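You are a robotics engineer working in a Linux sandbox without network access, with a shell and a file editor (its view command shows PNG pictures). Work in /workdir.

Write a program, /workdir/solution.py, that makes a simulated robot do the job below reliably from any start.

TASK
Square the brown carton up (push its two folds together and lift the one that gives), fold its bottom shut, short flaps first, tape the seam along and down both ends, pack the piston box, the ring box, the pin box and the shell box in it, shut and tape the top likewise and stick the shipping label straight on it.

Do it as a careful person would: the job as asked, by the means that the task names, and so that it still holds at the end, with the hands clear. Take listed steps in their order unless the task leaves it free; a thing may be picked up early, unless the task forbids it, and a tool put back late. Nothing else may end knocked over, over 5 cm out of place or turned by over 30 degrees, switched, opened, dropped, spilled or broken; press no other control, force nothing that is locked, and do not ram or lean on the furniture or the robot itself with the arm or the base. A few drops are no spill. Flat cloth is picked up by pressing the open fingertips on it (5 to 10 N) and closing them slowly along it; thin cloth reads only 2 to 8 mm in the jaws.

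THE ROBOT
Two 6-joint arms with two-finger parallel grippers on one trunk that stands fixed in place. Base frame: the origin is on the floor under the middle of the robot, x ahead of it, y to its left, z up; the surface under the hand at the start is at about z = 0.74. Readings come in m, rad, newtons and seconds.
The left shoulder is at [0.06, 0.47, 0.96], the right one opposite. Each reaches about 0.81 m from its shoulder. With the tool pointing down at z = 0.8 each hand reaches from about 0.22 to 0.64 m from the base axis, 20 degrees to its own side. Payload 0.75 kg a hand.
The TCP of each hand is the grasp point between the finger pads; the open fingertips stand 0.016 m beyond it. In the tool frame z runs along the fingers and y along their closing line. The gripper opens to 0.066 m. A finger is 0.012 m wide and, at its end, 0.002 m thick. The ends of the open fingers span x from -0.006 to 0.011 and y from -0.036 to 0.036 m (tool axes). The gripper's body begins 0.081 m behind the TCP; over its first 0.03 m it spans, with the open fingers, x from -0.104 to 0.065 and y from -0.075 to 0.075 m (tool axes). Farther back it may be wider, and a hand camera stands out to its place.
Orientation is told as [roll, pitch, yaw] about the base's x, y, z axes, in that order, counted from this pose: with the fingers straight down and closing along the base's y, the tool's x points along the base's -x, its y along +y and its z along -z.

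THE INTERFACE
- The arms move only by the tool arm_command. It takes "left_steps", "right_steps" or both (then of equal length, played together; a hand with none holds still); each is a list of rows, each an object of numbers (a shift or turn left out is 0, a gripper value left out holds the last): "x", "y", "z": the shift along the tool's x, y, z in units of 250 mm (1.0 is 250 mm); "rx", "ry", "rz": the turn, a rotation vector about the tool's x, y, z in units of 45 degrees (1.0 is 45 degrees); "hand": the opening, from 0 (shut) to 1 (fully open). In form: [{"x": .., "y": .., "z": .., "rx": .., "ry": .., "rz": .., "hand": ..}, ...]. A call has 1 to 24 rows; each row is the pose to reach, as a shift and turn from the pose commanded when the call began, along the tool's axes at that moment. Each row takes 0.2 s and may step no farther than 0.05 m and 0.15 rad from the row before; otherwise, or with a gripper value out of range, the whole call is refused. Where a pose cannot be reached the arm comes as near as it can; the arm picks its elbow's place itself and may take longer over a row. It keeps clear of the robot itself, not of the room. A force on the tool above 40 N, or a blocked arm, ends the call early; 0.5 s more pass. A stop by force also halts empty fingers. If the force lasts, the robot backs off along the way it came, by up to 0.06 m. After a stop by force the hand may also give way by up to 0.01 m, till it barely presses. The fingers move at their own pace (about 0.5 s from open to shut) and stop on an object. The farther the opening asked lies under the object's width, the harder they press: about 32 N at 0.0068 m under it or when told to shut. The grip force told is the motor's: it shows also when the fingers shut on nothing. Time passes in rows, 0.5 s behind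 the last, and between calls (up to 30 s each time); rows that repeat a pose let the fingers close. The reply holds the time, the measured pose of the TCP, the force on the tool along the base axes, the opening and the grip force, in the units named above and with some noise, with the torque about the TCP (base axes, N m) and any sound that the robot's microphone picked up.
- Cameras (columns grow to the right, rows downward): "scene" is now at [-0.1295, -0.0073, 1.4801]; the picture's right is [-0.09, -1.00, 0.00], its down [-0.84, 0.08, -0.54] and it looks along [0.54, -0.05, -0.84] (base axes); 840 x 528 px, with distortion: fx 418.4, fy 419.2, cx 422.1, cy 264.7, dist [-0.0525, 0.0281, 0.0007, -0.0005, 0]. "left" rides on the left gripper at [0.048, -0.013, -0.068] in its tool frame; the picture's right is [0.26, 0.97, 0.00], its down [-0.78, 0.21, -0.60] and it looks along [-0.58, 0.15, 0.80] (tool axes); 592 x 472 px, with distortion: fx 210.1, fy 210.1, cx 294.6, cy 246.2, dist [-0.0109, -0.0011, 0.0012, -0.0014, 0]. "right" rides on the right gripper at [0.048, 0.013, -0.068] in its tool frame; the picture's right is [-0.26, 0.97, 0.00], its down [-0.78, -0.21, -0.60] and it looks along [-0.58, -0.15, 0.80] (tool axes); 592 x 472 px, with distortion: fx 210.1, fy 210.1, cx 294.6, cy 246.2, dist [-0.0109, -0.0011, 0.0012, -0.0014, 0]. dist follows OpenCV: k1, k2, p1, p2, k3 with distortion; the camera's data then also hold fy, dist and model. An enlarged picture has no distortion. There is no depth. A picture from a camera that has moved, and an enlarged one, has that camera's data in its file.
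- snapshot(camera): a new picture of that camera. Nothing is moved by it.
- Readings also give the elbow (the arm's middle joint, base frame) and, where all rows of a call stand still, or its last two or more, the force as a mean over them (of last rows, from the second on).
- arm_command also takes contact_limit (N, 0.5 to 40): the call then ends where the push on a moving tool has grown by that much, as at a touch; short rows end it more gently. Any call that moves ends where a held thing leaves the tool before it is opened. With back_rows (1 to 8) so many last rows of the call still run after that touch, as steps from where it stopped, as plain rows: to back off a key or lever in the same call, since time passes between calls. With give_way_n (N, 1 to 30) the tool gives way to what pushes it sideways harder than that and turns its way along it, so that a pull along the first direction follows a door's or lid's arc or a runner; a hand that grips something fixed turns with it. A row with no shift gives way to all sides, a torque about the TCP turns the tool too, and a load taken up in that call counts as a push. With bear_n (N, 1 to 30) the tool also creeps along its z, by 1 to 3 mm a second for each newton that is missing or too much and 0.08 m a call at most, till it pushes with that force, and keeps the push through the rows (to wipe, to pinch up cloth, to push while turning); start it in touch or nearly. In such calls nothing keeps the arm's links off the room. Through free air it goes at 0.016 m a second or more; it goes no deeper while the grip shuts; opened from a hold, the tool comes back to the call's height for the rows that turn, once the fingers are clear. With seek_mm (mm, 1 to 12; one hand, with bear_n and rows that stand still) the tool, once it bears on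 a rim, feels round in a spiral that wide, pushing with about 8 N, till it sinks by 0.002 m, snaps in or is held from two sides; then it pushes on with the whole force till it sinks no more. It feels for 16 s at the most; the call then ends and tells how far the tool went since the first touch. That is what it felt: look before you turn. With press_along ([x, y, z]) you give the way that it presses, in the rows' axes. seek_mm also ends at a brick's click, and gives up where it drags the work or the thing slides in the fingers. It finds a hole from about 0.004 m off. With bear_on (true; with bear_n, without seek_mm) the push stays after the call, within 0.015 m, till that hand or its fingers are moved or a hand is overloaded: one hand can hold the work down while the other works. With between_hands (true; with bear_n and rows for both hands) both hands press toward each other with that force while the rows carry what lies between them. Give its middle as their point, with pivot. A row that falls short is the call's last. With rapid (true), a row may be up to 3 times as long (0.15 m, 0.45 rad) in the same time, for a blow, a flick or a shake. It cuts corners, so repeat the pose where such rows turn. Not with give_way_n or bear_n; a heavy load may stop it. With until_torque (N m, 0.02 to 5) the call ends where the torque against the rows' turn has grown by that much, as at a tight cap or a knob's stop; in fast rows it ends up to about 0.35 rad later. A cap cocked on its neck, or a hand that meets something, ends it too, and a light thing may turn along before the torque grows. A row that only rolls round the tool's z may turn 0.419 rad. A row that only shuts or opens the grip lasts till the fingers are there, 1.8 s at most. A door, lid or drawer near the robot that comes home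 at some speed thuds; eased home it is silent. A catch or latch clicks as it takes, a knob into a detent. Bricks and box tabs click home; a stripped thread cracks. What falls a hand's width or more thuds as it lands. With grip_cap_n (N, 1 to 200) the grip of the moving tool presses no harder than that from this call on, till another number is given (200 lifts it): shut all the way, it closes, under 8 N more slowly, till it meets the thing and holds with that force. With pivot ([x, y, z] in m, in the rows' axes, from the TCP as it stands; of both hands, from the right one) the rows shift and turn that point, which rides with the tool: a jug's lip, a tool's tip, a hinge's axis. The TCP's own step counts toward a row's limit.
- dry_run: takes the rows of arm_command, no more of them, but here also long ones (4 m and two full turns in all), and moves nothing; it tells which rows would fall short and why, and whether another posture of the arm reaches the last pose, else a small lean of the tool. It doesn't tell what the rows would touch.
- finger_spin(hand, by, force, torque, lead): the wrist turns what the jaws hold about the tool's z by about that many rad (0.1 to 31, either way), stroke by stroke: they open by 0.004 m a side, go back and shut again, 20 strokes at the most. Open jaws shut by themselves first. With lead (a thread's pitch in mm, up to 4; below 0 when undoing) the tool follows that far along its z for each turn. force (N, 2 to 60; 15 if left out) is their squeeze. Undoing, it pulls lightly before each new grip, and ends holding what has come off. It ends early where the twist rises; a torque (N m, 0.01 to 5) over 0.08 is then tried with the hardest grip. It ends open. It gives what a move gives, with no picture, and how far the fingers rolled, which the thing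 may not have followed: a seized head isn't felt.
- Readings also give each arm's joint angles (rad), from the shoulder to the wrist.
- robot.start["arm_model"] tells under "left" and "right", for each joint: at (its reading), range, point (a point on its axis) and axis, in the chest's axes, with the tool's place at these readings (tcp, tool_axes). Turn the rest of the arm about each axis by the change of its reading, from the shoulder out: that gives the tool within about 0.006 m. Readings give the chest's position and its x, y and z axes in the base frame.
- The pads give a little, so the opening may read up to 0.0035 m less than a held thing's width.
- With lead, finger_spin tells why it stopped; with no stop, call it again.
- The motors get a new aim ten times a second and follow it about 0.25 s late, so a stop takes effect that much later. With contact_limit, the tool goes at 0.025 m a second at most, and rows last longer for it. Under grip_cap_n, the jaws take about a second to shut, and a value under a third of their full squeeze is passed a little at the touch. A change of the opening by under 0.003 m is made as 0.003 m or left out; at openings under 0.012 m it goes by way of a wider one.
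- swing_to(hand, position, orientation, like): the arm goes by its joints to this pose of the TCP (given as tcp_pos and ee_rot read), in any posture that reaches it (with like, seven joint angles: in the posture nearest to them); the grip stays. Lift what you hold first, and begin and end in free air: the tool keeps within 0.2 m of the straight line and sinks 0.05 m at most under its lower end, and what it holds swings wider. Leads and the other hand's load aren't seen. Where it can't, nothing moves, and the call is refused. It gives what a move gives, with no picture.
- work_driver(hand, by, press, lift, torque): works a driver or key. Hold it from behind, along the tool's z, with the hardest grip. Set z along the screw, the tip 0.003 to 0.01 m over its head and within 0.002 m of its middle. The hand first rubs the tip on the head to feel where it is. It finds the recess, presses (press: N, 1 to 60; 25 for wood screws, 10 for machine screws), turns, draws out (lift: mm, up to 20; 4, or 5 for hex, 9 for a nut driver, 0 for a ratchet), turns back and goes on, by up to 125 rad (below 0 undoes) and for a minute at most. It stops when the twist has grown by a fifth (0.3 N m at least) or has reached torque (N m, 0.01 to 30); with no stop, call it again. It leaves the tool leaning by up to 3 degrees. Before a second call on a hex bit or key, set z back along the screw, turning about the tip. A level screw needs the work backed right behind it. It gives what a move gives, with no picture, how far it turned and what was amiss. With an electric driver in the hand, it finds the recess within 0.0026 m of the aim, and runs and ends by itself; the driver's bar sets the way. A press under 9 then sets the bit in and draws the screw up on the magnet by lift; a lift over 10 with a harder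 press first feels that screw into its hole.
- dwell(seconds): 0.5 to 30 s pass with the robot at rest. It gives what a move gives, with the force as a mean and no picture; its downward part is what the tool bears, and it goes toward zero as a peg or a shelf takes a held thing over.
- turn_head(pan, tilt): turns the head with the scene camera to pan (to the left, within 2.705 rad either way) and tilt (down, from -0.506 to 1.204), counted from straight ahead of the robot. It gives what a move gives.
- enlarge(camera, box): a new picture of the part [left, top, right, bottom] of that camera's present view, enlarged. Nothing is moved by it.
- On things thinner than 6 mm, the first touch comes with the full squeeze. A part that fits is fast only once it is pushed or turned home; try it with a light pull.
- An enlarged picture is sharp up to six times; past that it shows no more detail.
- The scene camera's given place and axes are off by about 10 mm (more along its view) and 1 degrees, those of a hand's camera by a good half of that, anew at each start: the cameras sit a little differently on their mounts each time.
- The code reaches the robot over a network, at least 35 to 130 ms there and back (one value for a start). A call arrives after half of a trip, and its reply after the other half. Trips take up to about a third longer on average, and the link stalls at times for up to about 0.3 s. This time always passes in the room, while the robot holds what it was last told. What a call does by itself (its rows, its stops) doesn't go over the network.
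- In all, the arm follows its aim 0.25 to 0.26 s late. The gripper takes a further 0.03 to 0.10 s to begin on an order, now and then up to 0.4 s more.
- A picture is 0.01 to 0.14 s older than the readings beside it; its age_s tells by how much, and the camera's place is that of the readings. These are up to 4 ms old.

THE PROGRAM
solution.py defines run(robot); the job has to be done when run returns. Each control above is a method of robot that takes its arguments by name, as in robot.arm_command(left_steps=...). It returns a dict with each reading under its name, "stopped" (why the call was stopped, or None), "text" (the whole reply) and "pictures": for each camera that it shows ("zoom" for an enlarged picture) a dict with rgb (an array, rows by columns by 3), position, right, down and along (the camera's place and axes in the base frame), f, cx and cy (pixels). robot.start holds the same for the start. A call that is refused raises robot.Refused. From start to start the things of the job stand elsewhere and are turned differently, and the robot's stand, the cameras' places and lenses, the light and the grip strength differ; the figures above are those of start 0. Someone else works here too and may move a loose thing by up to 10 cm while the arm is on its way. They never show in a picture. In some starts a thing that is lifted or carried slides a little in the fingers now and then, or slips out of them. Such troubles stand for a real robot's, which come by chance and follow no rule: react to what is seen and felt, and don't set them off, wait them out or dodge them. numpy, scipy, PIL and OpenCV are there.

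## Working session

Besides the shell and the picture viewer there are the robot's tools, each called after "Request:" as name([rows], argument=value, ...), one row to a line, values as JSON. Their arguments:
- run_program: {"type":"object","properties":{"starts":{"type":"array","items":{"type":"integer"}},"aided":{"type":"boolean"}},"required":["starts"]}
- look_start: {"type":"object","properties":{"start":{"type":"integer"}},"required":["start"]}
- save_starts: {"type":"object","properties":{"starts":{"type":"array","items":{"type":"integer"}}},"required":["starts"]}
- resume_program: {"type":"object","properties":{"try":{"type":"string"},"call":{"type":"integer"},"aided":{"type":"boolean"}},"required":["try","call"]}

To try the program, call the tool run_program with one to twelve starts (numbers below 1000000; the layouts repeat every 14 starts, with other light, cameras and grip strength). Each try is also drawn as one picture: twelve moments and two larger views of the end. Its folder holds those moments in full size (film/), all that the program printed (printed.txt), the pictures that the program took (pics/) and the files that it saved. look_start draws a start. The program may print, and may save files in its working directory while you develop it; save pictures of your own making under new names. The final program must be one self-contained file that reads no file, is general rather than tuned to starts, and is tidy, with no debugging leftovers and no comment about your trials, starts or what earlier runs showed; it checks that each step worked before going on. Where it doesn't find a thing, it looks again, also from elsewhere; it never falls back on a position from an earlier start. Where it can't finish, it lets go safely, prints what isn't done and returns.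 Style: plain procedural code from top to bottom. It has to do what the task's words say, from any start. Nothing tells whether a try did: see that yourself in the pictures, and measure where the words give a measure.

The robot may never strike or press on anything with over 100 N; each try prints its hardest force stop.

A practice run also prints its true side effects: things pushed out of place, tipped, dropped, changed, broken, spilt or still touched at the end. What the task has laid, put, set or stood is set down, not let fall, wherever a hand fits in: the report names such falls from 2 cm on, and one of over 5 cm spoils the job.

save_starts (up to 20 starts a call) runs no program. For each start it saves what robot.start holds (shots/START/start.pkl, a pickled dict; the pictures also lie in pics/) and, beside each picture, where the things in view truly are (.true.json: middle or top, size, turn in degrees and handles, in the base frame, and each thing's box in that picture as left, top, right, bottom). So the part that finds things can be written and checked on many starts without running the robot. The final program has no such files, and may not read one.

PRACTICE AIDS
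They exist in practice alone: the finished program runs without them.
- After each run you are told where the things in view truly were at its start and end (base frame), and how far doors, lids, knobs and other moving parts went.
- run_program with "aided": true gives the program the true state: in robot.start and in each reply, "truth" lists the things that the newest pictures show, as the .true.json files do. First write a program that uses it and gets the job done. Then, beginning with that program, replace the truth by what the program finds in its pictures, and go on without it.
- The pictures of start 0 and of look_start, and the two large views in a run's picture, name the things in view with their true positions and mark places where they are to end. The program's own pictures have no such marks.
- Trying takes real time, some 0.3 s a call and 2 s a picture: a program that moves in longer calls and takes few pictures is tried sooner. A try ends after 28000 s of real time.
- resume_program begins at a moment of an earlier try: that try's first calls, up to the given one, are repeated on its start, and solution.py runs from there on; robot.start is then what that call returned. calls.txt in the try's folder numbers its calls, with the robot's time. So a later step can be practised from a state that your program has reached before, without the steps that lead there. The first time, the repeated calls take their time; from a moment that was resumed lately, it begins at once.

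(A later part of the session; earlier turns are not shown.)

```bash
cd /workdir && cat src/c_paths.py && cat src/d_steps.py
```

```text
# ---------------------------------------------------------------- the hands' paths
# C is the carton's frame on the table: x along it, toward the right hand's end. H is the height of its rim.

END = LENGTH / 2 + CARD
FOLDING = (10, 25, 40, 55, 70, 80, 90)
SPREADING = (14, -10, -35, -60, -85, -105, -125)


def tip_at(point, R):
    """The pose with the middle of the fingertips at this point."""
    return pose(point - R @ (0.004, 0, TIP), R)


def dragging_path(hand, A, B, tilt, roll):
    """Shut fingers come down on the flat carton at A, take it along to B and rise."""
    middle = blend(A, B, 0.5)
    point = apply(middle, (WIDTH / 2, 0, 0.009)) - (0, 0.1 * SIDE[hand], 0)
    T = tip_at(point, rot(vec(SIDE[hand], -0.8, 0), tilt) @ DOWN @ rot('z', roll * SIDE[hand]))
    path = [blend(A, B, t) @ inv(middle) @ T for t in np.linspace(0, 1, 7)]
    return [raised(path[0], 0.07)] + path + [raised(path[-1], 0.07)]


def opening_paths(F):
    """Both hands come down at the folds, push them together, and the right one raises its fold in an arc.

    Each path lists: above, down, five steps of pushing, six of raising, four of bending over, four of leaving."""
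    chisel = rot('y', -45) @ rot('z', 90) @ DOWN
    wedge = rot('y', 45) @ rot('z', 180) @ DOWN
    left = [(-0.014, 0.09), (-0.014, 0.0014)] + [(-0.002, 0.0014)] * 11 + [(-0.04, 0.005), (-0.1, 0.05)] + [(-0.12, 0.12)] * 6
    right = [(0.165, 0.09), (0.165, 0.0064)] + [(0.152, z) for z in (0.0064, 0.0064, 0.012, 0.022, 0.034)]
    arc = [(30, 0.138), (45, 0.14), (60, 0.14), (75, 0.14), (90, 0.14), (105, 0.14), (115, 0.13), (120, 0.13),
           (130, 0.13), (140, 0.13), (120, 0.14), (100, 0.14), (80, 0.16), (65, 0.2)]
    right += [(r * cos(a), 0.005 + r * sin(a)) for a, r in arc]
    return {'left': [F @ at_tip((x - LENGTH / 2, 0, z), chisel) for x, z in left],
            'right': [F @ at_tip((x + LENGTH / 2, 0, z), wedge) for x, z in right]}


def end_hold(hand, B, tilt, gap, roll):
    """Both fingertips at the hand's end wall. B is the middle of the walls, with y along the fingertips' line."""
    inward = vec(-SIDE[hand], 0, 0)
    R = rot('y', -SIDE[hand] * tilt) @ axes(inward, x=(0, 0, -1)) @ rot('z', roll)
    return B @ tip_at(-inward * (END + gap + 0.005 * abs(sin(tilt))), R)


def carry_path(hand, keys, roll):
    """Come down beside the end wall, hold it through the keys (pose, tilt), let go and rise."""
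    (first, tilt), (last, last_tilt) = keys[0], keys[-1]
    before, after = end_hold(hand, first, tilt, 0.028, roll), end_hold(hand, last, last_tilt, 0.028, roll)
    held = [end_hold(hand, B, angle, -0.002, roll) for B, angle in keys]
    return [raised(before, 0.07), before] + held + [after, raised(after, 0.07)]


def sliding(A, B, H):
    return [(raised(blend(A, B, t), H - 0.04), 64) for t in np.linspace(0, 1, 7)]


def standing_up(A, B):
    """From lying at A to standing at B on the flaps that point away from the robot."""
    keys = []
    for t in np.linspace(0, 1, 10):
        height = (ON_FLAPS - LONG_WALL / 2) * sin(90 * t) + (WIDTH / 2 + CARD) * cos(90 * t) + 0.015 * min(1, 4 * t)
        keys.append((raised(blend(A, B, t), height) @ pose(R=rot('x', 90 - 90 * t)) @ pose((0, 0.018, 0)), 35))
    return keys + [(raised(keys[-1][0], -0.016), 35)]


def turning_over(A, B, way):
    """From standing on the flaps at A, rolling over in the air, to standing on the bottom at B."""
    start, end = ON_FLAPS - LONG_WALL / 2, ON_BOTTOM - LONG_WALL / 2
    keys = [(raised(A, start), 35), (raised(B, start + 0.035), 35)]
    keys += [(raised(B, start + 0.035) @ pose(R=rot('x', way * a)), 35 * cos(a)) for a in range(15, 181, 15)]
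    return keys + [(raised(B, end + height) @ pose(R=rot('x', 180)), -35) for height in (0.02, -0.003)]


def straddle(hand, C, outside, z, roll):
    """The fingers across the hand's end wall, their middle so far outside of it."""
    s = SIDE[hand]
    R = rot('y', s * 10) @ axes((0, 0, -1), y=(1, 0, 0)) @ rot('z', roll)
    return C @ tip_at(vec(s * (LENGTH / 2 + outside), 0, z), R)


def short_flap_path(hand, C, H, roll):
    """The inner finger of the open hand lays the short flap over, then both fingers straddle flap and wall."""
    inner = [(0.035, 0.12), (0.035, 0.06), (0.01, 0.06), (-0.02, 0.055), (-0.043, 0.035), (-0.05, 0.012), (-0.047, -0.025),
             (-0.034, -0.042)]
    return [straddle(hand, C, u + OPEN / 2, H - 0.003 + z, roll) for u, z in inner]


def flap_point(side, H, angle, radius, outside):
    """A point beside the long flap on the side of +y (1) or -y (-1) that has turned inward by the angle."""
    return vec(0, side * (WIDTH / 2 - radius * sin(angle) + outside * cos(angle)),
               H + radius * cos(angle) + outside * sin(angle))


def from_side(side, slope, skew=0):
    """The tool pointing across the carton from that side, so many degrees downward and turned toward its +x."""
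    return rot('z', side * skew) @ axes((0, -side * cos(slope), -sin(slope)), x=(0, -side * sin(slope), cos(slope)))


def long_flap_path(hand, C, H, start, skew, roll):
    """Shut fingers come down outside the hand's long flap, get behind it and follow it round until it is flat."""
    side, path = -SIDE[hand], []
    steps = [(start, 0.09), (start, 0.06), (0.6 * start, 0.06), (0.2 * start, 0.06)] + [(a, 0.06 - a / 5000) for a in FOLDING]
    for angle, radius in steps:
        R = from_side(1, 35, skew) if hand == 'left' else from_side(-1, 55, skew * np.clip((70 - angle) / 110, 0, 1))
        path.append(C @ tip_at(flap_point(side, H, angle, radius, 0.008) - (0.02, 0, 0), R @ rot('z', roll)))
    return [shifted(path[0], C[:3, :3] @ (0, side * 0.01, 0.05))] + path


def presser(C, y, z, skew):
    """The left fingers, shut and lying low, with their tips at this place on top of the carton."""
    return C @ tip_at(vec(-0.02, y, z + 0.005), from_side(1, 27, skew))


def spreading_path(hand, C, H, side, roll):
    """A fingertip draws the long flap on that side outward and bends it down."""
    path = []
    for angle in SPREADING:
        R = rot('x', 8 * (side < 0)) @ rot('y', SIDE[hand] * 33) @ axes((0, 0, -1), y=(0, 1, 0)) @ rot('z', roll)
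        path.append(C @ tip_at(flap_point(side, H, angle, 0.06, -0.002), R))
    return [raised(path[0], 0.06)] + path


def gun_hold(droop):
    """The tool in the gun's frame: on the handle's front, the gun's nose hanging down by the angle."""
    return pose((0.038, 0, 0.002), rot('y', -droop) @ rot('z', 180) @ DOWN)


def rolling_gun(C, x, z, pitch, normal):
    """The gun's pose with its roller touching this place in the seam's plane, pointing along the pitch."""
    R = axes((0, -1, 0), x=(cos(pitch), 0, sin(pitch)))
    return C @ pose(vec(x + 0.012 * cos(normal), 0, z + 0.012 * sin(normal)) - R @ ROLLER, R)


def tape_course(H):
    """The roller's way over the carton in four legs: x, z, the gun's pitch, the face's normal and the push."""
    top = H + 0.002
    up = [(END + 0.022, H - 0.058, 220, 0, 0)] + [(END, H - z, 220, 0, 5.5) for z in (0.058, 0.04, 0.02, 0, -0.012, -0.024)]
    up += [(0.097, top, 240, 90, 2), (0.097, top, 265, 90, 9), (0.08, top, 270, 90, 11), (0.06, top, 270, 90, 11)]
    along = [(x, top, 275, 90, 12) for x in (0.03, -0.02, -0.06, -0.09)] + [(-0.1, top, 290, 90, 8), (-0.1, top, 305, 90, 2)]
    down = [(-END - 0.012, top, 320, 135, 0), (-END - 0.006, H - 0.008, 325, 180, 0), (-END - 0.003, H - 0.026, 325, 180, 0)]
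    down += [(-END, H - z, 325, 180, 5.5) for z in (0.03, 0.04, 0.062 if H == ON_FLAPS else 0.054, 0.035, 0.014)]
    off = [(-END - 0.006, H - 0.012, 322, 180, 0), (-END - 0.012, H, 310, 180, 0), (-END - 0.012, H + 0.075, 290, 180, 0)]
    return up, along, down, off


# ---------------------------------------------------------------- planning the bench

ROLLS = (0, 180)
SKEWS = (0, 20, 35, 48, 56)


def obstacles(*without):
    return [solid for name, solids in S['things'].items() if name not in without for solid in solids]


def corners(solid):
    return apply(solid[0], list(itertools.product(*[(-half, 0, half) for half in solid[1]])))


def gap_between(solid, others):
    return min([1.0] + [min(distance_to(corners(solid), other), distance_to(corners(other), solid)) for other in others])


def flat_solid(F):
    return F @ pose((WIDTH / 2, 0, 0)), vec((LENGTH + WIDTH) / 2, LONG_WALL / 2 + FLAP, 0.012)


def standing_solid(C, H):
    return raised(C, H / 2), vec(END, WIDTH / 2 + CARD, H / 2)


def best_path(hand, paths, width=OPEN, solids=None):
    solids = obstacles() if solids is None else solids
    return choose(paths, lambda path: margin(hand, path, width, solids))


def holding_paths(keys):
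    return {hand: best_path(hand, [carry_path(hand, keys, roll) for roll in ROLLS]) for hand in HANDS}


def seam_margin(C, H, start, skew, solids):
    path = long_flap_path('left', C, H, start, skew, 0) + [presser(C, y, H, skew) for y in (-0.016, 0.05)]
    return margin('left', path, 0, solids)


def strength_margin(guns, hold):
    """How easily the right shoulder bears the tape gun at these poses."""
    postures = [solve('right', G @ hold, 1) for G in guns]
    if any(q is None for q in postures):
        return -1.0
    load = (GUN_MASS, apply(inv(hold), GUN_CENTRE))
    return (SHOULDER_STRENGTH + min(weight_torques('right', q, load)[:, 1].sum() for q in postures)) / 0.7


def taping_margins(C):
    """How comfortably each thing can be done that shuts and tapes a carton at C, from below 0 to 1."""
    solids = obstacles(*BOXES)
    yield (min(on_mat(p) for p in corners(standing_solid(C, 0))) + 0.05) / 0.03
    yield gap_between((C @ pose((0.21, 0, 0.1)), vec(0.11, 0.026, 0.1)), S['things']['feeder']) / 0.025
    yield gap_between(standing_solid(C, ON_FLAPS), solids) / 0.06
    for H, start in ((ON_FLAPS, -15), (ON_BOTTOM, -80)):
        course = [rolling_gun(shifted(C, (0, 0.008, 0)), *step[:4]) for leg in tape_course(H) for step in leg]
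        yield strength_margin([course[0], course[-6]], gun_hold(48))
        for droop in (56, 44):
            yield margin('right', [G @ gun_hold(droop) for G in course], 0.02, S['things']['feeder'])
        yield max(seam_margin(shifted(C, (0, -0.008, 0)), H, start, skew, solids) for skew in SKEWS[:-1])
        for hand in HANDS:
            yield max(margin(hand, carry_path(hand, sliding(C, C, H)[:1], roll), OPEN, solids) for roll in ROLLS)


def taping_margin(C):
    least = 1.0
    for value in taping_margins(C):
        least = min(least, value)
        if least <= 0:
            break
    return least


def see_gun():
    G = search('tape gun', find_gun)
    S['things']['gun'] = gun_solids(G)
    return G


def see_label():
    L = search('shipping label', find_label)
    S['things']['feeder'] = feeder_solids(L)
    return L


def survey():
    S['gun home'] = see_gun()
    see_label()
    for name in BOXES:
        see_box(name)


def taping_place():
    places = [spot(x, y, yaw) for x in np.arange(0.32, 0.42, 0.015) for y in np.arange(-0.21, 0, 0.015)
              for yaw in range(-31, -59, -3)]
    places.sort(key=lambda C: abs(C[0, 3] - 0.36) + abs(C[1, 3] + 0.15) + abs(heading(C[:3, 0]) + 46) / 300)
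    return choose(places, taping_margin)


def plan_bench(F):
    """Choose where the carton is opened, where it is turned and packed, and where it is taped."""
    front = 0.5 - on_mat((0.5, -0.1))
    S['taping'] = taping_place()
    S['packing'] = spot(max(0.38, front + 0.1), 0.02, -90)
    places = [spot(x, y, -90) for x in max(0.38, front + 0.115) + vec(0, 0.025) for y in (0.02, -0.02, 0.06, 0.1, 0.14)]
    places.sort(key=lambda A: abs(A[1, 3] - 0.02) + 0.3 * np.linalg.norm(A[:2, 3] - F[:2, 3]))
    S['opening'] = choose(places, lambda A: min(
        gap_between(flat_solid(A), obstacles(*BOXES)) / 0.04,
        clearance(opening_paths(A)['right'], OPEN, obstacles(*BOXES)) / 0.012, 1.0))


def work_zones(F):
    """Where no box may stand while the carton is handled."""
    sweep = [flat_solid(blend(F, S['opening'], t)) for t in np.linspace(0, 1, 5)]
    return [(T, half + 0.025) for T, half in sweep] + [
        (S['opening'] @ pose((0.05, 0, 0)), vec(0.33, 0.06, 0.1)), (S['packing'], vec(0.14, 0.17, 0.1)),
        (S['packing'], vec(0.33, 0.05, 0.1)), (S['taping'] @ pose((0.09, 0, 0)), vec(0.26, 0.14, 0.1))]


# ---------------------------------------------------------------- steps that are common

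def settle(hand, T):
    """Come to a pose in spite of the joints' friction. Returns the shift that the aim needed."""
    for _ in range(3):
        miss = T[:3, 3] - measured(hand)[:3, 3]
        if np.linalg.norm(miss) > 0.002:
            move({hand: shifted(S['aim'][hand], np.clip(miss, -0.01, 0.01))}, 0.05)
    return S['aim'][hand][:3, 3] - T[:3, 3]


def advance(goals, speed, grips=None, **options):
    stopped = move(goals, speed, grips, **options)
    if stopped:
        raise Trouble('the arms were stopped: %s' % stopped)


def pushing(hand, T, force):
    return pressing(hand, T, force, apply(T, (0, 0, TIP)))


def opening_of(hand):
    return S['now'][hand + '_opening']


def moved(A, B, distance=0.004, degrees=3):
    return np.linalg.norm(A[:2, 3] - B[:2, 3]) > distance or abs(wrap(heading(A[:3, 0]) - heading(B[:3, 0]), 180)) > degrees


def way_out(hand):
    """Back along the fingers and up, as far as the arm can follow."""
    T = measured(hand)
    back, rise = shifted(T, -0.025 * T[:3, 2]), np.clip(TABLE + 0.27 - T[2, 3], 0.04, 0.2)
    for path in ([back, raised(back, rise)], [back, raised(back, rise / 2)], [raised(T, rise / 2)], [back]):
        q, room = best_posture(hand, [T] + path)
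        if room > -0.02 and q[4] * S['q'][hand][4] > 0:
            return path
    return [T]


def withdraw():
    """Lift the hands clear of whatever they are at, put back what they hold and park them."""
    ways = {hand: way_out(hand) for hand in HANDS if not parked(hand)}
    if ways:
        move(ways, 0.08)
    if S['held']:
        S['held'][1](*S['held'][2:])
    S['load'] = dict.fromkeys(HANDS, NO_LOAD)
    park()


def persist(step, *args):
    """Do a step, and do it again from a fresh look if it did not work."""
    for attempt in range(4):
        try:
            if attempt:
                withdraw()
            return step(*args)
        except Trouble as trouble:
            print('%s: %s' % (step.__name__.replace('_', ' '), trouble))
    raise Trouble('%s failed four times' % step.__name__.replace('_', ' '))


def lose(hand, name):
    S['load'][hand], S['held'] = NO_LOAD, None
    S['dropped'].add(name)
    raise Trouble('the %s slipped out' % name)


# ---------------------------------------------------------------- boxes

def box_hold(half, tilt, turn):
    """A tool pose in a box's frame, near its top and tilted about the closing line."""
    tips = max(half[2] - max(0.014, 0.7 * half[2]), 0.004 + 0.009 * abs(sin(tilt)) - half[2])
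    return pose((0, 0, tips + TIP * cos(tilt)), rot('z', turn) @ rot('y', tilt) @ DOWN) @ pose((-0.004, 0, 0))


def box_holds(half, tilts):
    """Holds of a box from its four sides, each with the width between the jaws."""
    return [(box_hold(half, tilt, turn), 2 * half[int(turn % 180 == 0)]) for tilt in tilts for turn in (0, 90, 180, 270)]


def aloft(hand, T):
    """A pose over T and higher than the carton, leaning toward the shoulder if it is far from that."""
    way = (T[:3, 3] - shoulder(hand)) * (1, 1, 0)
    lean = np.interp(np.linalg.norm(way), (0.4, 0.6), (0, 25)) * max(0, -T[2, 2]) ** 4
    return pose((*T[:2, 3], TABLE + 0.25), rot(np.cross(way, (0, 0, 1)), lean) @ T[:3, :3])


def backed(T, distance):
    """The pose drawn back along the fingers and a little upward."""
    return shifted(T, distance * unit(vec(0, 0, 0.3) - T[:3, 2]))


def from_above(hand, T):
    return [aloft(hand, backed(T, 0.1)), backed(T, 0.1), T]


def see_box(name):
    S['things'][name] = [search(name, find_box, name)]
    return S['things'][name][0]


def sighted(hand, name, B, half):
    """The pose of the box that was at B, as the hand's camera sees it now."""
    view = look(hand)
    seen = box_from_above(view, name, B, half)
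    if seen is None:
        seen, size = fit_box(view, name, B[:3, 3], 0.03) or (None, None)
        if seen is None or abs(size[2] - half[2]) > 0.001:
            raise Trouble('the %s is no longer where it was' % name)
    turn = wrap(heading(seen[:3, 0]) - heading(B[:3, 0]), 90 if abs(half[0] - half[1]) < 0.001 else 180)
    if abs(turn) > 20 or np.linalg.norm(seen[:3, 3] - B[:3, 3]) > 0.03:
        raise Trouble('the %s was moved' % name)
    return pose(seen[:3, 3], rot('z', turn) @ B[:3, :3])


def pick_box(hand, name, hold, width):
    """Look at the box from just above, grip it and lift it."""
    B, half = S['things'][name][0]
    goto({hand: from_above(hand, B @ hold)}, {hand: OPEN})
    for distance in (0.1, 0.045):
        advance({hand: backed(B @ hold, distance)}, 0.15)
        B = sighted(hand, name, B, half)
    path, above = from_above(hand, B @ hold), backed(B @ hold, 0.045)
    advance({hand: above}, 0.06)
    advance({hand: shifted(path[-1], settle(hand, above))}, 0.05)
    settle(hand, path[-1])
    squeeze({hand: 0})
    if abs(opening_of(hand) + 0.0015 - width) > 0.004:
        squeeze({hand: OPEN})
        raise Trouble('the grip missed the %s' % name)
    S['load'][hand] = (0.1, np.zeros(3))
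    S['held'] = (hand, put_box, hand, name, path, width)
    advance({hand: path[-2::-1]}, 0.12)


def put_box(hand, name, path, width):
    """Carry the held box to the path's first pose, lower it along the rest until it rests, let go and rise."""
    def check_held():
        if opening_of(hand) < width - 0.006:
            lose(hand, name)

    check_held()
    goto({hand: path})
    check_held()
    above = raised(path[-1], 0.02)
    advance({hand: path[1:-1] + [raised(path[-1], 0.06)]}, 0.08)
    check_held()
    if all(move({hand: above}, 0.025, contact_limit=15) for _ in range(2)):
        print('the %s rests on something' % name)
    else:
        move({hand: shifted(path[-1], settle(hand, above))}, 0.025, contact_limit=15)
    S['load'][hand], S['held'] = NO_LOAD, None
    squeeze({hand: width + 0.007})
    advance({hand: [raised(S['aim'][hand], 0.03)] + path[-2:0:-1]}, 0.08)


def left_reach(point):
    return np.linalg.norm(point[:2] - shoulder('left')[:2])


def free_spots(name, zones, taken):
    """Places for a box, the best first: out of the work zones and near the left hand, else merely vacant."""
    others = obstacles(name)
    spots = []
    for x, y in itertools.product(np.arange(0.27, 0.66, 0.02), np.arange(-0.1, 0.6, 0.02)):
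        point = vec(x, y, TABLE)
        if on_mat(point) > 0.045 and min(distance_to([point], solid) for solid in others + taken) > 0.06:
            aside = min([1.0] + [distance_to([point], zone) for zone in zones]) > 0.045 and left_reach(point) < 0.67
            spots.append((np.hypot(x - 0.38, y - 0.38) + (0 if aside else 1), x, y))
    return [place[1:] for place in sorted(spots)]


def shifting_plan(name, zones, taken):
    """A hand, a hold, its width and a pose that bring the box to the best spot that can be reached."""
    B, half = S['things'][name][0]
    solids, spots, best = obstacles(name), free_spots(name, zones, taken), None
    for hand in HANDS:
        for hold, width in box_holds(half, (0, 15, -15, 30, -30, 45, -45, 57, -57)):
            if margin(hand, from_above(hand, B @ hold), OPEN, solids) > 0.4:
                for rank, (x, y) in enumerate(spots[:None if best is None else best[0]]):
                    lean = heading(vec(x, y, 0) - shoulder(hand)) - heading(hold[:3, 2] + 0.01 * hold[:3, 0])
                    targets = [spot(x, y, lean + turn, half[2]) for turn in (0, 45, -45)]
                    targets = [T for T in targets if solve(hand, raised(T @ hold, 0.1), 1) is not None
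                               and margin(hand, from_above(hand, T @ hold), OPEN, solids) > 0.6]
                    if targets:
                        best = (rank, hand, hold, width, targets[0])
                        break
    if best is None:
        raise Trouble('no hand can fetch the %s' % name)
    return best[1:]


def shift_box(name, zones, taken):
    see_box(name)
    hand, hold, width, target = shifting_plan(name, zones, taken)
    pick_box(hand, name, hold, width)
    path = from_above(hand, target @ hold)
    put_box(hand, name, path, width)
    advance({hand: path[0]}, 0.15)
    park(hand)
    see_box(name)


def in_the_way(name, zones):
    solid = S['things'][name][0]
    return gap_between(solid, zones) < 0 or left_reach(solid[0][:3, 3]) > 0.68


def clear_bench():
    """Move the boxes out of the work zones, to where the left hand can take them later."""
    survey()
    F = see_flat()
    plan_bench(F)
    zones = work_zones(F)
    for _ in range(10):
        names = [name for name in BOXES if in_the_way(name, zones)]
        if not names:
            return
        nearest = min(names, key=lambda name: left_reach(S['things'][name][0][0][:3, 3]))
        persist(shift_box, nearest, zones, [flat_solid(F)])
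    raise Trouble('there is no room for the boxes')


# ---------------------------------------------------------------- erecting the carton

UPRIGHT, SPREAD, SHUT = (0, 0, 0, 0), (-60, 0, -60, 0), (90, 90, 90, 90)
FLAP_STATES = (UPRIGHT, SPREAD, SHUT, (0, 95, 0, 95), (-60, 95, -60, 95), (45, 95, 45, 95))


def see_flat():
    return spot(*search('flat carton', find_flat))


def check_unmoved(now, before):
    """Hands in the picture can mislead the fit, so each alarm in a row takes a larger shift than the last."""
    S['alarms'] += 1
    if now is not None and moved(now, before, 0.008 * S['alarms'], 4 * S['alarms']):
        raise Trouble('the carton was moved')
    S['alarms'] = 0


def check_place(finder, where):
    """With the hands about to touch the carton, make sure that it is still where it was seen."""
    now = finder(look())
    check_unmoved(None if now is None else spot(*now[:3]), where)


def place_flat():
    """Draw the flat carton to where it is opened."""
    for _ in range(5):
        F = see_flat()
        if not moved(F, S['opening'], 0.02, 6) and F[1, 0] < 0:
            return
        goal = blend(F, S['opening'], min(1.0, 1.0 / np.linalg.norm(turn_between(F, S['opening']))))
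        paths = {hand: best_path(hand, [dragging_path(hand, F, goal, tilt, roll) for tilt in (0, 12, 25) for roll in (90, 0, 180)], 0)
                 for hand in HANDS}
        goto(paths, dict.fromkeys(HANDS, 0))
        check_place(find_flat, F)
        advance({hand: raised(paths[hand][1], 0.01) for hand in HANDS}, 0.1)
        advance({hand: [pushing(hand, T, vec(0, 0, -6)) for T in paths[hand][1:-1]] for hand in HANDS}, 0.06)
        advance({hand: paths[hand][-1] for hand in HANDS}, 0.1)
        park()
    raise Trouble('the flat carton does not follow the fingers')


def square_up():
    """Push the folds together, raise the one that gives and bend the tube past square so that it stays open."""
    place_flat()
    F = see_flat()
    paths = opening_paths(F)
    goto(paths, {'left': 0, 'right': OPEN})
    check_place(find_flat, F)
    advance({hand: raised(paths[hand][1], 0.02) for hand in HANDS}, 0.1)
    advance({hand: raised(paths[hand][1], -0.004) for hand in HANDS}, 0.04)
    for hand in HANDS:
        level = measured(hand)[2, 3] - paths[hand][1][2, 3]
        paths[hand] = [raised(T, level) for T in paths[hand]]
        for k, push in enumerate((0, 0, 8, 18, 20, 22, 22, 12, 8, 6, 4, 3, 2) if hand == 'left' else (0, 0, 8, 18, 20, 22, 22)):
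            paths[hand][k] = pushing(hand, paths[hand][k], -SIDE[hand] * push * F[:3, 0] - (0, 0, 2))
    advance({hand: paths[hand][2:7] for hand in HANDS}, 0.03)
    advance({hand: paths[hand][7:17] for hand in HANDS}, 0.06)
    advance({hand: paths[hand][17:] for hand in HANDS}, 0.12)
    park()
    if search('opened carton', find_lying)[3] < 68:
        raise Trouble('the carton did not stay open')


def carry(paths, force):
    """Hold the carton between the hands with this force along their paths."""
    held = {hand: [] for hand in HANDS}
    for left, right in zip(paths['left'][2:-2], paths['right'][2:-2]):
        for hand, T in zip(HANDS, (left, right)):
            held[hand].append(pushing(hand, T, -SIDE[hand] * force * unit(right[:3, 3] - left[:3, 3])))
    advance({hand: paths[hand][1] for hand in HANDS}, 0.1)
    advance({hand: held[hand][0] for hand in HANDS}, 0.04)
    advance({hand: held[hand][1:-1] for hand in HANDS}, 0.07, turn=0.4)
    advance({hand: [held[hand][-1], paths[hand][-2]] for hand in HANDS}, 0.04)
    advance({hand: paths[hand][-1] for hand in HANDS}, 0.1)
    park()


def stand_up():
    """Tip the lying tube up on its top flaps, so that its bottom faces upward."""
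    S.update(rim=ON_FLAPS, flaps=UPRIGHT, carton=S['packing'])
    if find_lying(look()) is not None or not stands(ON_FLAPS, UPRIGHT):
        x, y, yaw, shear = search('opened carton', find_lying)
        A = spot(x, y, yaw) @ pose((WIDTH / 2 * cos(shear), 0, 0))
        paths = holding_paths(standing_up(A, S['packing']))
        goto(paths, dict.fromkeys(HANDS, 0.06))
        check_place(find_lying, spot(x, y, yaw))
        carry(paths, 5)
        if find_lying(look()) is not None:
            raise Trouble('the carton still lies')
        see_standing()


def stands(H, flaps):
    return find_standing(look(), H, S['carton'], [flaps]) is not None


def see_standing():
    """The frame of the standing carton, turned by half a turn if need be so that x points to the right."""
    C, angles, S['shear'] = search('standing carton', find_standing, S['rim'], S['carton'], [S['flaps'], *FLAP_STATES])
    if C[:2, 0] @ (0.4, -1) < 0:
        C, angles = C @ pose(R=rot('z', 180)), np.roll(angles, 2)
    S['carton'], S['long flaps'] = C, angles[[0, 2]]
    return C


def check_standing():
    """With the hands about to touch the carton, make sure that it still stands where it was seen."""
    now = find_standing(look(), S['rim'], S['carton'], [S['flaps'], *FLAP_STATES])
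    check_unmoved(now and now[0], S['carton'])


def slide(goal):
    """Slide the standing carton to a place between both hands."""
    for _ in range(3):
        C = see_standing()
        if not moved(C, goal, 0.015, 4) and abs(S['shear'] - 90) < 5:
            return C
        paths = holding_paths(sliding(C, goal, S['rim']))
        goto(paths, dict.fromkeys(HANDS, 0.06))
        check_standing()
        carry(paths, 5 if S['rim'] == ON_FLAPS else 11)
        S['carton'] = goal
    raise Trouble('the carton does not come to its place')


def fold_short_flaps():
    """Lay both short flaps over and pinch each against its wall, so that it stays down."""
    C = see_standing()
    if moved(C, S['packing'], 0.04, 12) or abs(S['shear'] - 90) > 8:
        C = slide(S['packing'])
    paths = {hand: best_path(hand, [short_flap_path(hand, C, S['rim'], roll) for roll in ROLLS]) for hand in HANDS}
    goto(paths, dict.fromkeys(HANDS, OPEN))
    check_standing()
    advance({hand: paths[hand][1:] for hand in HANDS}, 0.06)
    squeeze(dict.fromkeys(HANDS, 0.014))
    call('dwell', seconds=2)
    pinched = all(opening_of(hand) < 0.02 for hand in HANDS)
    squeeze(dict.fromkeys(HANDS, OPEN))
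    advance({hand: [paths[hand][-2], raised(paths[hand][-2], 0.12)] for hand in HANDS}, 0.06)
    park()
    S['flaps'] = (S['flaps'][0], 95, S['flaps'][2], 95)
    if not pinched:
        raise Trouble('a short flap was not pinched')
```

```bash
cd /workdir && cat dev/handboxes.py && cat dev/off.py && cat dev/hooks.py
```

```text
"""hand views of boxes: label refit against the truth"""
exec(open('/workdir/dev/off.py').read())
rng=np.random.default_rng(0); tiles=[]; errs=[]
for run in sys.argv[1:]:
    state(run); L=log_of(run); out=[]
    for n in sorted(L):
        _,nm,args,r,st=L[n]
        if nm!='snapshot' or args['camera']=='scene' or n<66: continue
        S.update(st); S['now']=cam.reading(L,n); M=measured(args['camera'])
        for name in BOXES:
            t=next((t for t in r.get('truth',[]) if t['name']==name),None)
            if t is None or t['centre'][2]>TABLE+BOXES[name][1][2]/2+0.002: continue
            d=apply(inv(M),t['centre'])
            if np.hypot(d[0],d[1])>0.03 or d[2]>0.14: continue
            half=np.array(BOXES[name][1])/2; v=view_at(run,n)
            Bx=spot(*(np.array(t['centre'][:2])+rng.normal(0,0.004,2)),t['yaw']+rng.normal(0,4),half[2]); S['share']=np.zeros(2)
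            T=box_from_above(v,name,Bx,half)
            if T is None: out.append('%d %s NONE %s'%(n,name[:4],S['share'])); tiles.append(overlay(v,[block(Bx,-half,half)])[50:350,150:450])
            else:
                e=(T[:2,3]-t['centre'][:2])*1000; a=wrap(heading(T[:3,0])-t['yaw'],90); errs.append((*e,a,*S['share'])); out.append('%s %.0f,%.0f/%.0f'%(name[:3],*e,a))
    print(run,' | '.join(out))
errs=np.array(errs); print(len(errs),errs.mean(0),errs.std(0),errs.min(0),errs.max(0))
if tiles: save(tiles[:12],4)
import sys,glob,time,pickle,os; sys.path.insert(0,'/workdir/dev')
import cam
from PIL import Image
for f in sorted(glob.glob('/workdir/src/*.py')): exec(compile(open(f).read(),f,'exec'))
np.set_printoptions(precision=3, suppress=True, linewidth=200)
S['mat tint']={}
def state(run,n=None):
    f=sorted(glob.glob(f'/workdir/runs/{run}/state_*.pkl'),key=lambda f:int(f.split('_')[-1][:-4]))[0] if n is None else f'/workdir/runs/{run}/state_{n}.pkl'
    s,d=pickle.load(open(f,'rb')); S.update(s); return d
def pics(run,kind): return sorted(glob.glob(f'/workdir/runs/{run}/pics/*_{kind}.png'),key=lambda f:int(os.path.basename(f).split('_')[0]))
def view_of(f,camera='scene'):
    p=cam.load(f); v=digest(p,camera); v['rgb']=p['rgb']; return v
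def overlay(v,parts,col=(255,0,255),im=None):
    im=v['rgb'].copy() if im is None else im
    for part in parts: cv2.polylines(im,[cv2.convexHull(np.clip(pixels(v,part),-5000,5000).round().astype(np.int32))],True,col,1)
    return im
def classes(v):
    im=np.full(v['rgb'].shape,128,np.uint8)
    for k,c in dict(mat=(60,110,100),dark=(0,0,0),white=(255,255,255),brown=(170,120,70),orange=(255,128,0),yellow=(255,255,0),red=(255,0,0),blue=(0,0,255),green=(0,255,0)).items(): im[v[k]]=c
    return im
def save(tiles,cols,name='m1.png',scale=1):
    h=max(t.shape[0] for t in tiles); w=max(t.shape[1] for t in tiles); out=np.zeros((h*((len(tiles)+cols-1)//cols),w*cols,3),np.uint8)
    for i,t in enumerate(tiles): out[i//cols*h:i//cols*h+t.shape[0],i%cols*w:i%cols*w+t.shape[1]]=t
    Image.fromarray(cv2.resize(out,None,fx=scale,fy=scale,interpolation=cv2.INTER_AREA if scale<1 else cv2.INTER_NEAREST)).save('/workdir/'+name)
def pic_at(run,n):
    """the picture file that call n took"""
    L=cam.log(run); kind=lambda e:'zoom' if e[1]=='enlarge' else e[2]['camera'] if e[1]=='snapshot' else None
    k=kind(L[n]); lines=open(f'/workdir/runs/{run}/calls.txt').read().split('\n'); first=min(L)
    if k=='zoom': return pics(run,'zoom')[sum(1 for m in L if m<n and L[m][1]=='enlarge')]
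    pose0=None
    for f in pics(run,k):
        p=cam.load(f)
    return None
def zooms(run):
    L=cam.log(run); return dict(zip([n for n in sorted(L) if L[n][1]=='enlarge'],pics(run,'zoom')))
def truth_at(L,n,name):
    for m in range(n,0,-1):
        for t in L[m][3].get('truth',[]) if m in L else []:
            if t['name']==name: return t
_LOGS={}
def log_of(run):
    if run not in _LOGS: _LOGS.clear(); _LOGS[run]=cam.log(run)
    return _LOGS[run]
def pic(run,n):
    L=log_of(run); calls=[m for m in sorted(L) if L[m][1] in ('snapshot','enlarge')]
    return [f for f in pics(run,'*') if not os.path.basename(f).startswith('000')][-len(calls):][calls.index(n)]
def view_at(run,n):
    L=log_of(run); _,name,args,r,st=L[n]; S.update(st); S['now']=cam.reading(L,n)
    return view_of(pic(run,n),args['camera'])


# ======== development hooks
import pickle, os, sys, time
np.set_printoptions(precision=3, suppress=True, linewidth=200)
DEV = {'n': 0, 'truth': {}, 'seen': [], 'pics': 0}
KNOWN = {'clock', 'chest position', 'chest axes', 'head pan, tilt'} | {h + '_' + k for h in HANDS for k in ('tcp_pos', 'ee_rot', 'wrist_force', 'wrist_torque', 'opening', 'grasp_force', 'joint angles', 'elbow')}
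_call = call
def call(name, **args):
    r = _call(name, **args); DEV['n'] += 1
    if 'truth' in r:
        DEV['seen'] = [t['name'] for t in r['truth']]; DEV['truth'].update({t['name']: t for t in r['truth']})
    with open('log.pkl', 'ab') as f:
        pickle.dump((DEV['n'], name, args, {k: v for k, v in r.items() if k != 'pictures'}, {k: S[k] for k in ('aim', 'q', 'offset', 'mount', 'load')}), f)
    who = next((f.name for f in __import__('traceback').extract_stack()[-2::-1] if f.name not in ('play', 'move', 'swing', 'goto', 'squeeze', 'advance', 'park', 'call')), '')
    if r.get('stopped'): print('  #%d %s STOPPED: %s' % (DEV['n'], who, r['stopped'][:90]))
    extra = [l for l in r['text'].split('\n') if l.split(':')[0] not in KNOWN and 'allow a turn' not in l and l != 'taken' and 'of its own' not in l and not l.startswith('stop') and 'mean force' not in l]
    if extra: (note if who == 'roll' and 'heard' in extra[0] else print)('  #%d %s: %s' % (DEV['n'], who, ' | '.join(extra)[:230]))
    return r
def mark(tag=''):
    keep = {k: ({a: b for a, b in v.items() if a != 'pictures'} if k == 'now' else v) for k, v in S.items() if k != 'robot'}
    pickle.dump((keep, DEV), open('state_%d.pkl' % DEV['n'], 'wb')); print('MARK', DEV['n'], tag, 't=%.0f' % S['now']['clock'])
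def resume(robot, run, n):
    s, d = pickle.load(open('/workdir/runs/%s/state_%d.pkl' % (run, n), 'rb')); S['adrift']=set(); S.update(s); DEV.update(d); S['robot'] = robot
    if 'clock' in robot.start: S['now'] = robot.start
def show(*hands, tag=''):
    for hand in hands or HANDS:
        M = measured(hand); A = S['aim'][hand]; r = S['now']
        print('#%d %s %s' % (DEV['n'], tag, hand[0]), M[:3, 3], 'lag', np.round((A[:3, 3] - M[:3, 3]) * 1000).astype(int), np.round(np.degrees(M[:3, :3] @ turn_between(M, A))).astype(int), 'F', np.round(r[hand + '_wrist_force']).astype(int), 'o %.1f' % (r[hand + '_opening'] * 1000), 'BRANCH' if np.abs(joints(hand) - S['q'][hand]).max() > 0.5 else '')
def angles(tag=''):
    out = ['%s=%.0f' % (''.join(w[0] for w in n.split()[2:]), DEV['truth'][n]['now']) for n in DEV['seen'] if abs(DEV['truth'][n].get('now', 0)) > 1.5]
    c = DEV['truth'].get('brown carton', {})
    print('#%d %s' % (DEV['n'], tag), ' '.join(sorted(out)), c.get('centre'), c.get('yaw'), c.get('tilt'))
def snap(point=None, radius=0.2, tag=''):
    look() if point is None else look_closely(S.get('head') or look(), np.array(point, float), radius); angles(tag)
def xyz(T): return '(%.3f %.3f %.0f)'%(T[0,3],T[1,3],heading(T[:3,0]))
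from scipy.optimize import least_squares
def carton_true():
    t = DEV['truth']['brown carton']; return t
def true_gun(prior):
    t = DEV['truth']['red tape gun']
    def res(v):
        G = prior @ nudge(v); y = np.radians(t['yaw'])
        return np.r_[(G[:3, 3] - t['handles'][0]) / 3e-4, (apply(G, (0.0934, 0.017, 0)) - t['centre']) / 3e-4,
                     (np.degrees(np.arccos(G[2, 2])) - t.get('tilt', 0)) / 0.3, (G[1, 0] * np.cos(y) - G[0, 0] * np.sin(y)) / 0.004, v[3:] / 0.1]
    return prior @ nudge(least_squares(res, np.zeros(6)).x)
def gun_report(tag=''):
    if 'red tape gun' not in DEV['seen']: return print('#%d %s (gun unseen)' % (DEV['n'], tag))
    B = gun_in_hand(); G = true_gun(B); g = inv(S['carton']) @ G; b = inv(S['carton']) @ B; h = inv(G) @ measured('right'); t = DEV['truth'].get('brown carton', {})
    print('#%d %s roller' % (DEV['n'], tag), np.round(apply(g, ROLLER) * 1000).astype(int), 'believed', np.round(apply(b, ROLLER) * 1000).astype(int), 'phi %.0f side %.0f twist %.0f droop %.0f' % (np.degrees(np.arctan2(g[2, 0], g[0, 0])) % 360, np.degrees(np.arcsin(g[1, 0])), np.degrees(np.arcsin(g[1, 1])), np.degrees(np.arctan2(h[0, 2], -h[2, 2]))), t.get('centre'), t.get('yaw'))
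def boxes():
    for n in BOXES:
        t = DEV['truth'].get(n)
        if t: print('   ', n, np.round(apply(inv(S['carton']), t['centre']) * 1000).astype(int), 'yaw %.0f tilt %s' % (wrap(t['yaw'] - heading(S['carton'][:3, 0]), 180), t.get('tilt')), '' if n in DEV['seen'] else '(old)')
def mark(tag=''):
    keep = {k: ({a: b for a, b in v.items() if a != 'pictures'} if k == 'now' else v) for k, v in S.items() if k != 'robot'}
    if keep.get('held'): keep['held'] = (keep['held'][0], keep['held'][1].__name__, *keep['held'][2:])
    pickle.dump((keep, DEV), open('state_%d.pkl' % DEV['n'], 'wb')); note('MARK', DEV['n'], tag, 't=%.0f' % S['now']['clock'])
def note(*a):
    with open('notes.txt', 'a') as f: _print(*a, file=f)
_print = print
def print(*a):
    note(*a)
    if not DEV.get('quiet'): _print('#%d' % DEV['n'] if a and not str(a[0]).lstrip().startswith('#') else '', *a)
def quietly(f, *a):
    DEV['quiet'] = True
    try: f(*a)
    finally: DEV['quiet'] = False
def resume(robot, run, n):
    s, d = pickle.load(open('/workdir/runs/%s/state_%d.pkl' % (run, n), 'rb')); S['alarms'] = 0; S.update(s); DEV.update(d); S['robot'] = robot
    if S.get('held'): S['held'] = (S['held'][0], globals()[S['held'][1]], *S['held'][2:])
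    if 'clock' in robot.start: S['now'] = robot.start
def go_on(run, n, first, last=99):
    """make run() continue a try at step `first`"""
    global wake
    wake = lambda robot: resume(robot, run, n)
    STEPS[:] = STEPS[first:last]
_persist = persist
ALL = [s[1:] for s in STEPS]
def persist(step, *args):
    top = any(s[1] is step for s in STEPS)
    if top: mark(step.__name__ + ' ' + ' '.join(map(str, args)))
    r = _persist(step, *args)
    if top and step.__name__ in ('square_up', 'stand_up', 'shut_and_tape', 'turn_over', 'spread_long_flaps') and DEV['truth']: quietly(angles, '=')
    if top and step.__name__ == 'clear_bench': note('plan', xyz(S['opening']), xyz(S['packing']), xyz(S['taping']))
    if top and args == ('shell box',) and DEV['truth']: quietly(boxes)
    return r
_roll = roll
def roll(C, leg, speed=0.04):
    h = _roll(C, leg, speed)
    if len(leg) > 3 and DEV['truth']: quietly(gun_report, 'leg')
    return h
def go_at(run, n, at, first, last=99, **changes):
    """like go_on, but at call `at`, with the state kept at call n"""
    global wake
    def wake(robot):
        resume(robot, run, n); DEV['n'] = at; S.update(changes); halted()
        for hand in HANDS: anchor(hand)
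    STEPS[:] = STEPS[first:last]
```

View /workdir/m2.png

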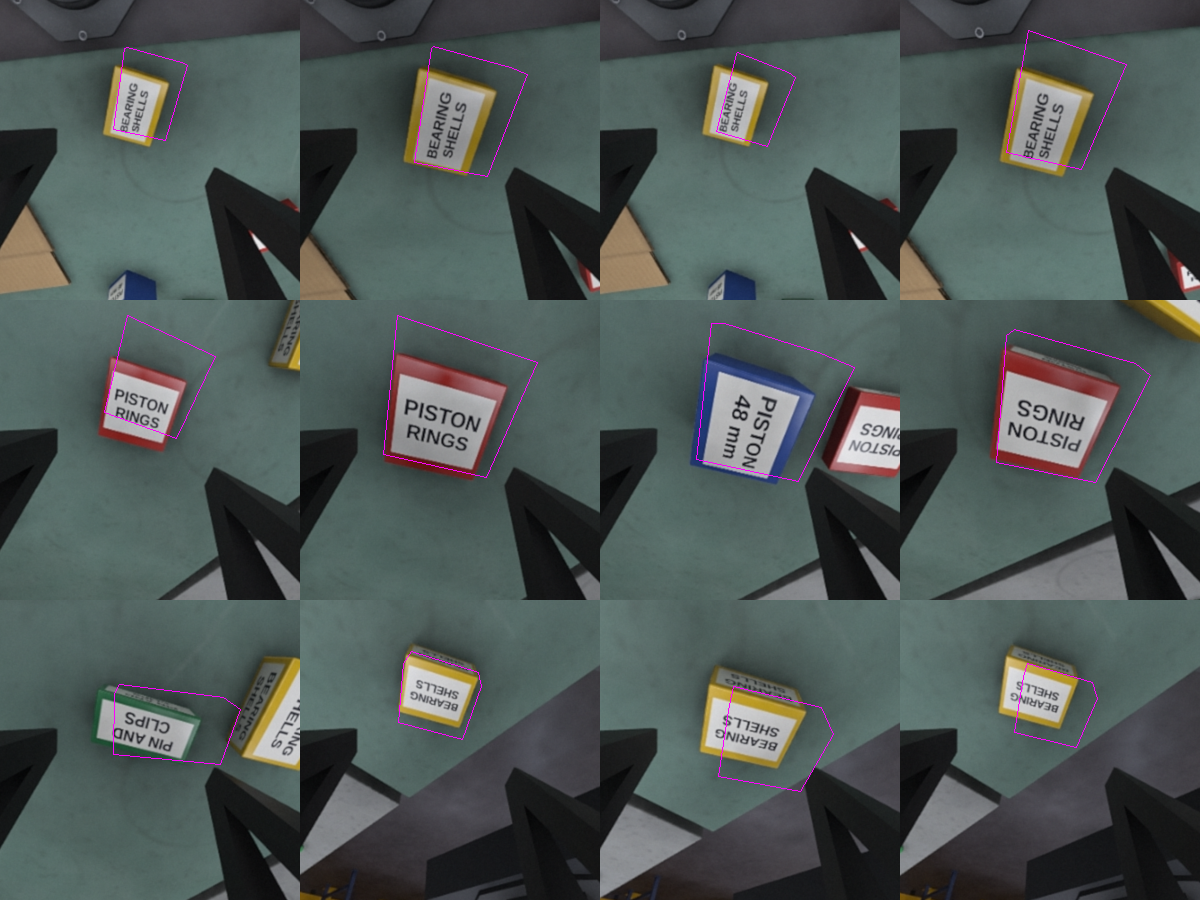

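```bash
cd /workdir && ls dev/ runs | head -150 && cat runs/064_start16/notes.txt | head -40 && cat dev/cam.py
```

```text
dev/:
cam.py
cartons.py
chk.py
core.py
devtools.py
e0.py
e1.py
e2.py
ed.py
errfit.py
fl.py
fric.py
gunlog.py
guns.py
h1.py
handboxes.py
hooks.py
inhand.py
labelgrips.py
labels.py
last.sh
layouts.py
lg.py
mock.py
mont.py
off.py
plan.py
plan2.py
plan3.py
plan4.py
slots.py
stiff.py
t1.py
t2.py
t3.py
v0.py
v1.py
v2.py
x.sh

runs:
002_start6
003_start6
004_start6
005_start6
006_start6
007_start6
008_start6
009_start6
010_start6
011_start6
012_start6
013_start6
014_start6
015_start6
016_start6
017_start6
018_start3
018_start6
019_start6
020_start6
021_start6
022_start6
023_start6
024_start6
025_start6
026_start6
027_start6
028_start6
029_start6
030_start6
031_start6
032_start3
032_start6
032_start9
033_start6
034_start5
034_start6
034_start9
035_start6
036_start11
036_start3
036_start5
036_start6
037_start6
038_start6
039_start6
040_start6
041_start6
042_start6
043_start6
044_start6
045_start6
046_start6
047_start6
048_start6
049_start6
050_start6
051_start6
052_start6
053_start6
054_start6
055_start3
055_start6
056_start0
056_start3
056_start5
056_start6
057_start0
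057_start1
057_start2
057_start3
057_start4
057_start5
057_start7
057_start8
058_start10
058_start11
058_start12
058_start13
058_start15
058_start17
058_start22
058_start9
059_start12
060_start12
061_start12
062_start14
062_start21
062_start23
062_start24
062_start25
062_start26
062_start27
062_start29
063_start14
063_start16
063_start18
063_start19
063_start20
063_start23
063_start24
063_start29
064_start16
064_start17
064_start20
064_start22
064_start31
064_start36
MARK 5 calibrate  t=5
MARK 69 clear_bench  t=126
shift box: the shell box was moved
plan (0.424 0.020 -90) (0.384 0.020 -90) (0.395 -0.150 -49)
MARK 167 square_up  t=286
#194 =  [0.426, 0.027, 0.742] -89.0 0
MARK 194 stand_up  t=340
#212 =  [0.307, 0.027, 0.866] -95.0 90
MARK 212 shut_and_tape  t=364
  #270 roll: heard: rip, rip
  #271 roll: heard: rip, rip
#271 leg roller [ 50   4 191] believed [ 65  -2 195] phi 269 side 4 twist 0 droop 53 [0.329, -0.195, 0.866] -46.0
  #273 roll: heard: rip, rip, rip, rip
#274 leg roller [-108    5  190] believed [-99   2 197] phi 304 side 3 twist -1 droop 52 [0.33, -0.194, 0.866] -46.0
  #275 roll: heard: rip
  #276 roll: heard: rip
#276 leg roller [-126    6  154] believed [-109    0  174] phi 324 side 4 twist 0 droop 53 [0.332, -0.196, 0.866] -46.0
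  #279 roll: heard: snap
#302 = bbf=90 bw=92 fbf=90 ftf=2 lbf=94 lw=88 rbf=96 rw=88 [0.333, -0.195, 0.866] -46.0 90
MARK 302 tidy_gun  t=563
MARK 304 turn_over  t=563
#336 =  [0.467, 0.015, 0.792] -98.0 90
MARK 336 spread_long_flaps  t=613
#349 =  [0.472, 0.013, 0.792] -98.0 90
MARK 349 pack_box piston box t=639
MARK 375 pack_box ring box t=680
MARK 401 pack_box pin box t=718
MARK 456 pack_box shell box t=796
pack box: the shell box was moved
pack box: the shell box was moved
  #489 pick_box STOPPED: stopped in row 5 (left hand): the force on the tool passed its limit at 42 N (the readings
pack box: the arms were stopped: stopped in row 5 (left hand): the force on the tool passed its limit at 42 N (the readings are from after the stop); the commanded pose is now the measured one
  #505 settle STOPPED: stopped in row 2 (left hand): the force on the tool passed its limit at 50 N (the readings
pack box: the grip missed the shell box
Not done: pack the shell box, shut and tape the top, put the tape gun back, stick the label on, check the label.
import json,numpy as np,cv2
from PIL import Image
def load(path):
    path=path.replace('.png','')
    p=json.load(open(path+'.json'))
    p={k:(np.array(v) if isinstance(v,list) else v) for k,v in p.items()}
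    p['rgb']=np.array(Image.open(path+'.png').convert('RGB'))
    return p
def KD(p):
    return np.array([[p['f'],0,p['cx']],[0,p.get('fy',p['f']),p['cy']],[0,0,1.]]),np.array(p.get('dist',np.zeros(5)),float)
def RC(p):
    R=np.c_[p['right'],p['down'],p['along']];u,_,vt=np.linalg.svd(R);return u@vt
def proj(p,P):
    K,D=KD(p);P=np.asarray(P,float);c=(P.reshape(-1,3)-p['position'])@RC(p)
    x=c[:,0]/c[:,2];y=c[:,1]/c[:,2];r2=x*x+y*y;k=1+D[0]*r2+D[1]*r2*r2
    xd=x*k+2*D[2]*x*y+D[3]*(r2+2*x*x);yd=y*k+D[2]*(r2+2*y*y)+2*D[3]*x*y
    return np.c_[K[0,0]*xd+K[0,2],K[1,1]*yd+K[1,2]].reshape(P.shape[:-1]+(2,))
def ray(p,uv):
    K,D=KD(p);q=cv2.undistortPoints(np.array(uv,float).reshape(-1,1,2),K,D).reshape(-1,2)
    d=np.c_[q,np.ones(len(q))]@RC(p).T;return d/np.linalg.norm(d,axis=1)[:,None]
def onz(p,uv,z):
    d=ray(p,uv);return p['position']+d*((z-p['position'][2])/d[:,2])[:,None]
def ortho(p,z,x0,x1,y0,y1,res=0.0005,grid=0.02):
    X,Y=np.meshgrid(np.arange(x1,x0,-res),np.arange(y1,y0,-res),indexing='ij')
    uv=proj(p,np.dstack([X,Y,np.full_like(X,z)])).astype(np.float32)
    im=cv2.remap(p['rgb'],uv[...,0],uv[...,1],cv2.INTER_CUBIC)
    if grid:
        for x in np.arange(np.ceil(x0/grid)*grid,x1,grid):
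            r=int((x1-x)/res);im[r:r+1,::3]=(255,255,0);cv2.putText(im,'%.2f'%x,(0,r),0,0.35,(255,255,0))
        for y in np.arange(np.ceil(y0/grid)*grid,y1,grid):
            c=int((y1-y)/res);im[::3,c:c+1]=(255,255,0);cv2.putText(im,'%.2f'%y,(c,10),0,0.35,(255,255,0))
    return im
import pickle
def log(run):
    f=open(f'/workdir/runs/{run}/log.pkl','rb');L={}
    while True:
        try: e=pickle.load(f);L[e[0]]=e
        except EOFError: return L
def reading(L,n):
    while 'clock' not in L[n][3]: n-=1
    return L[n][3]
```

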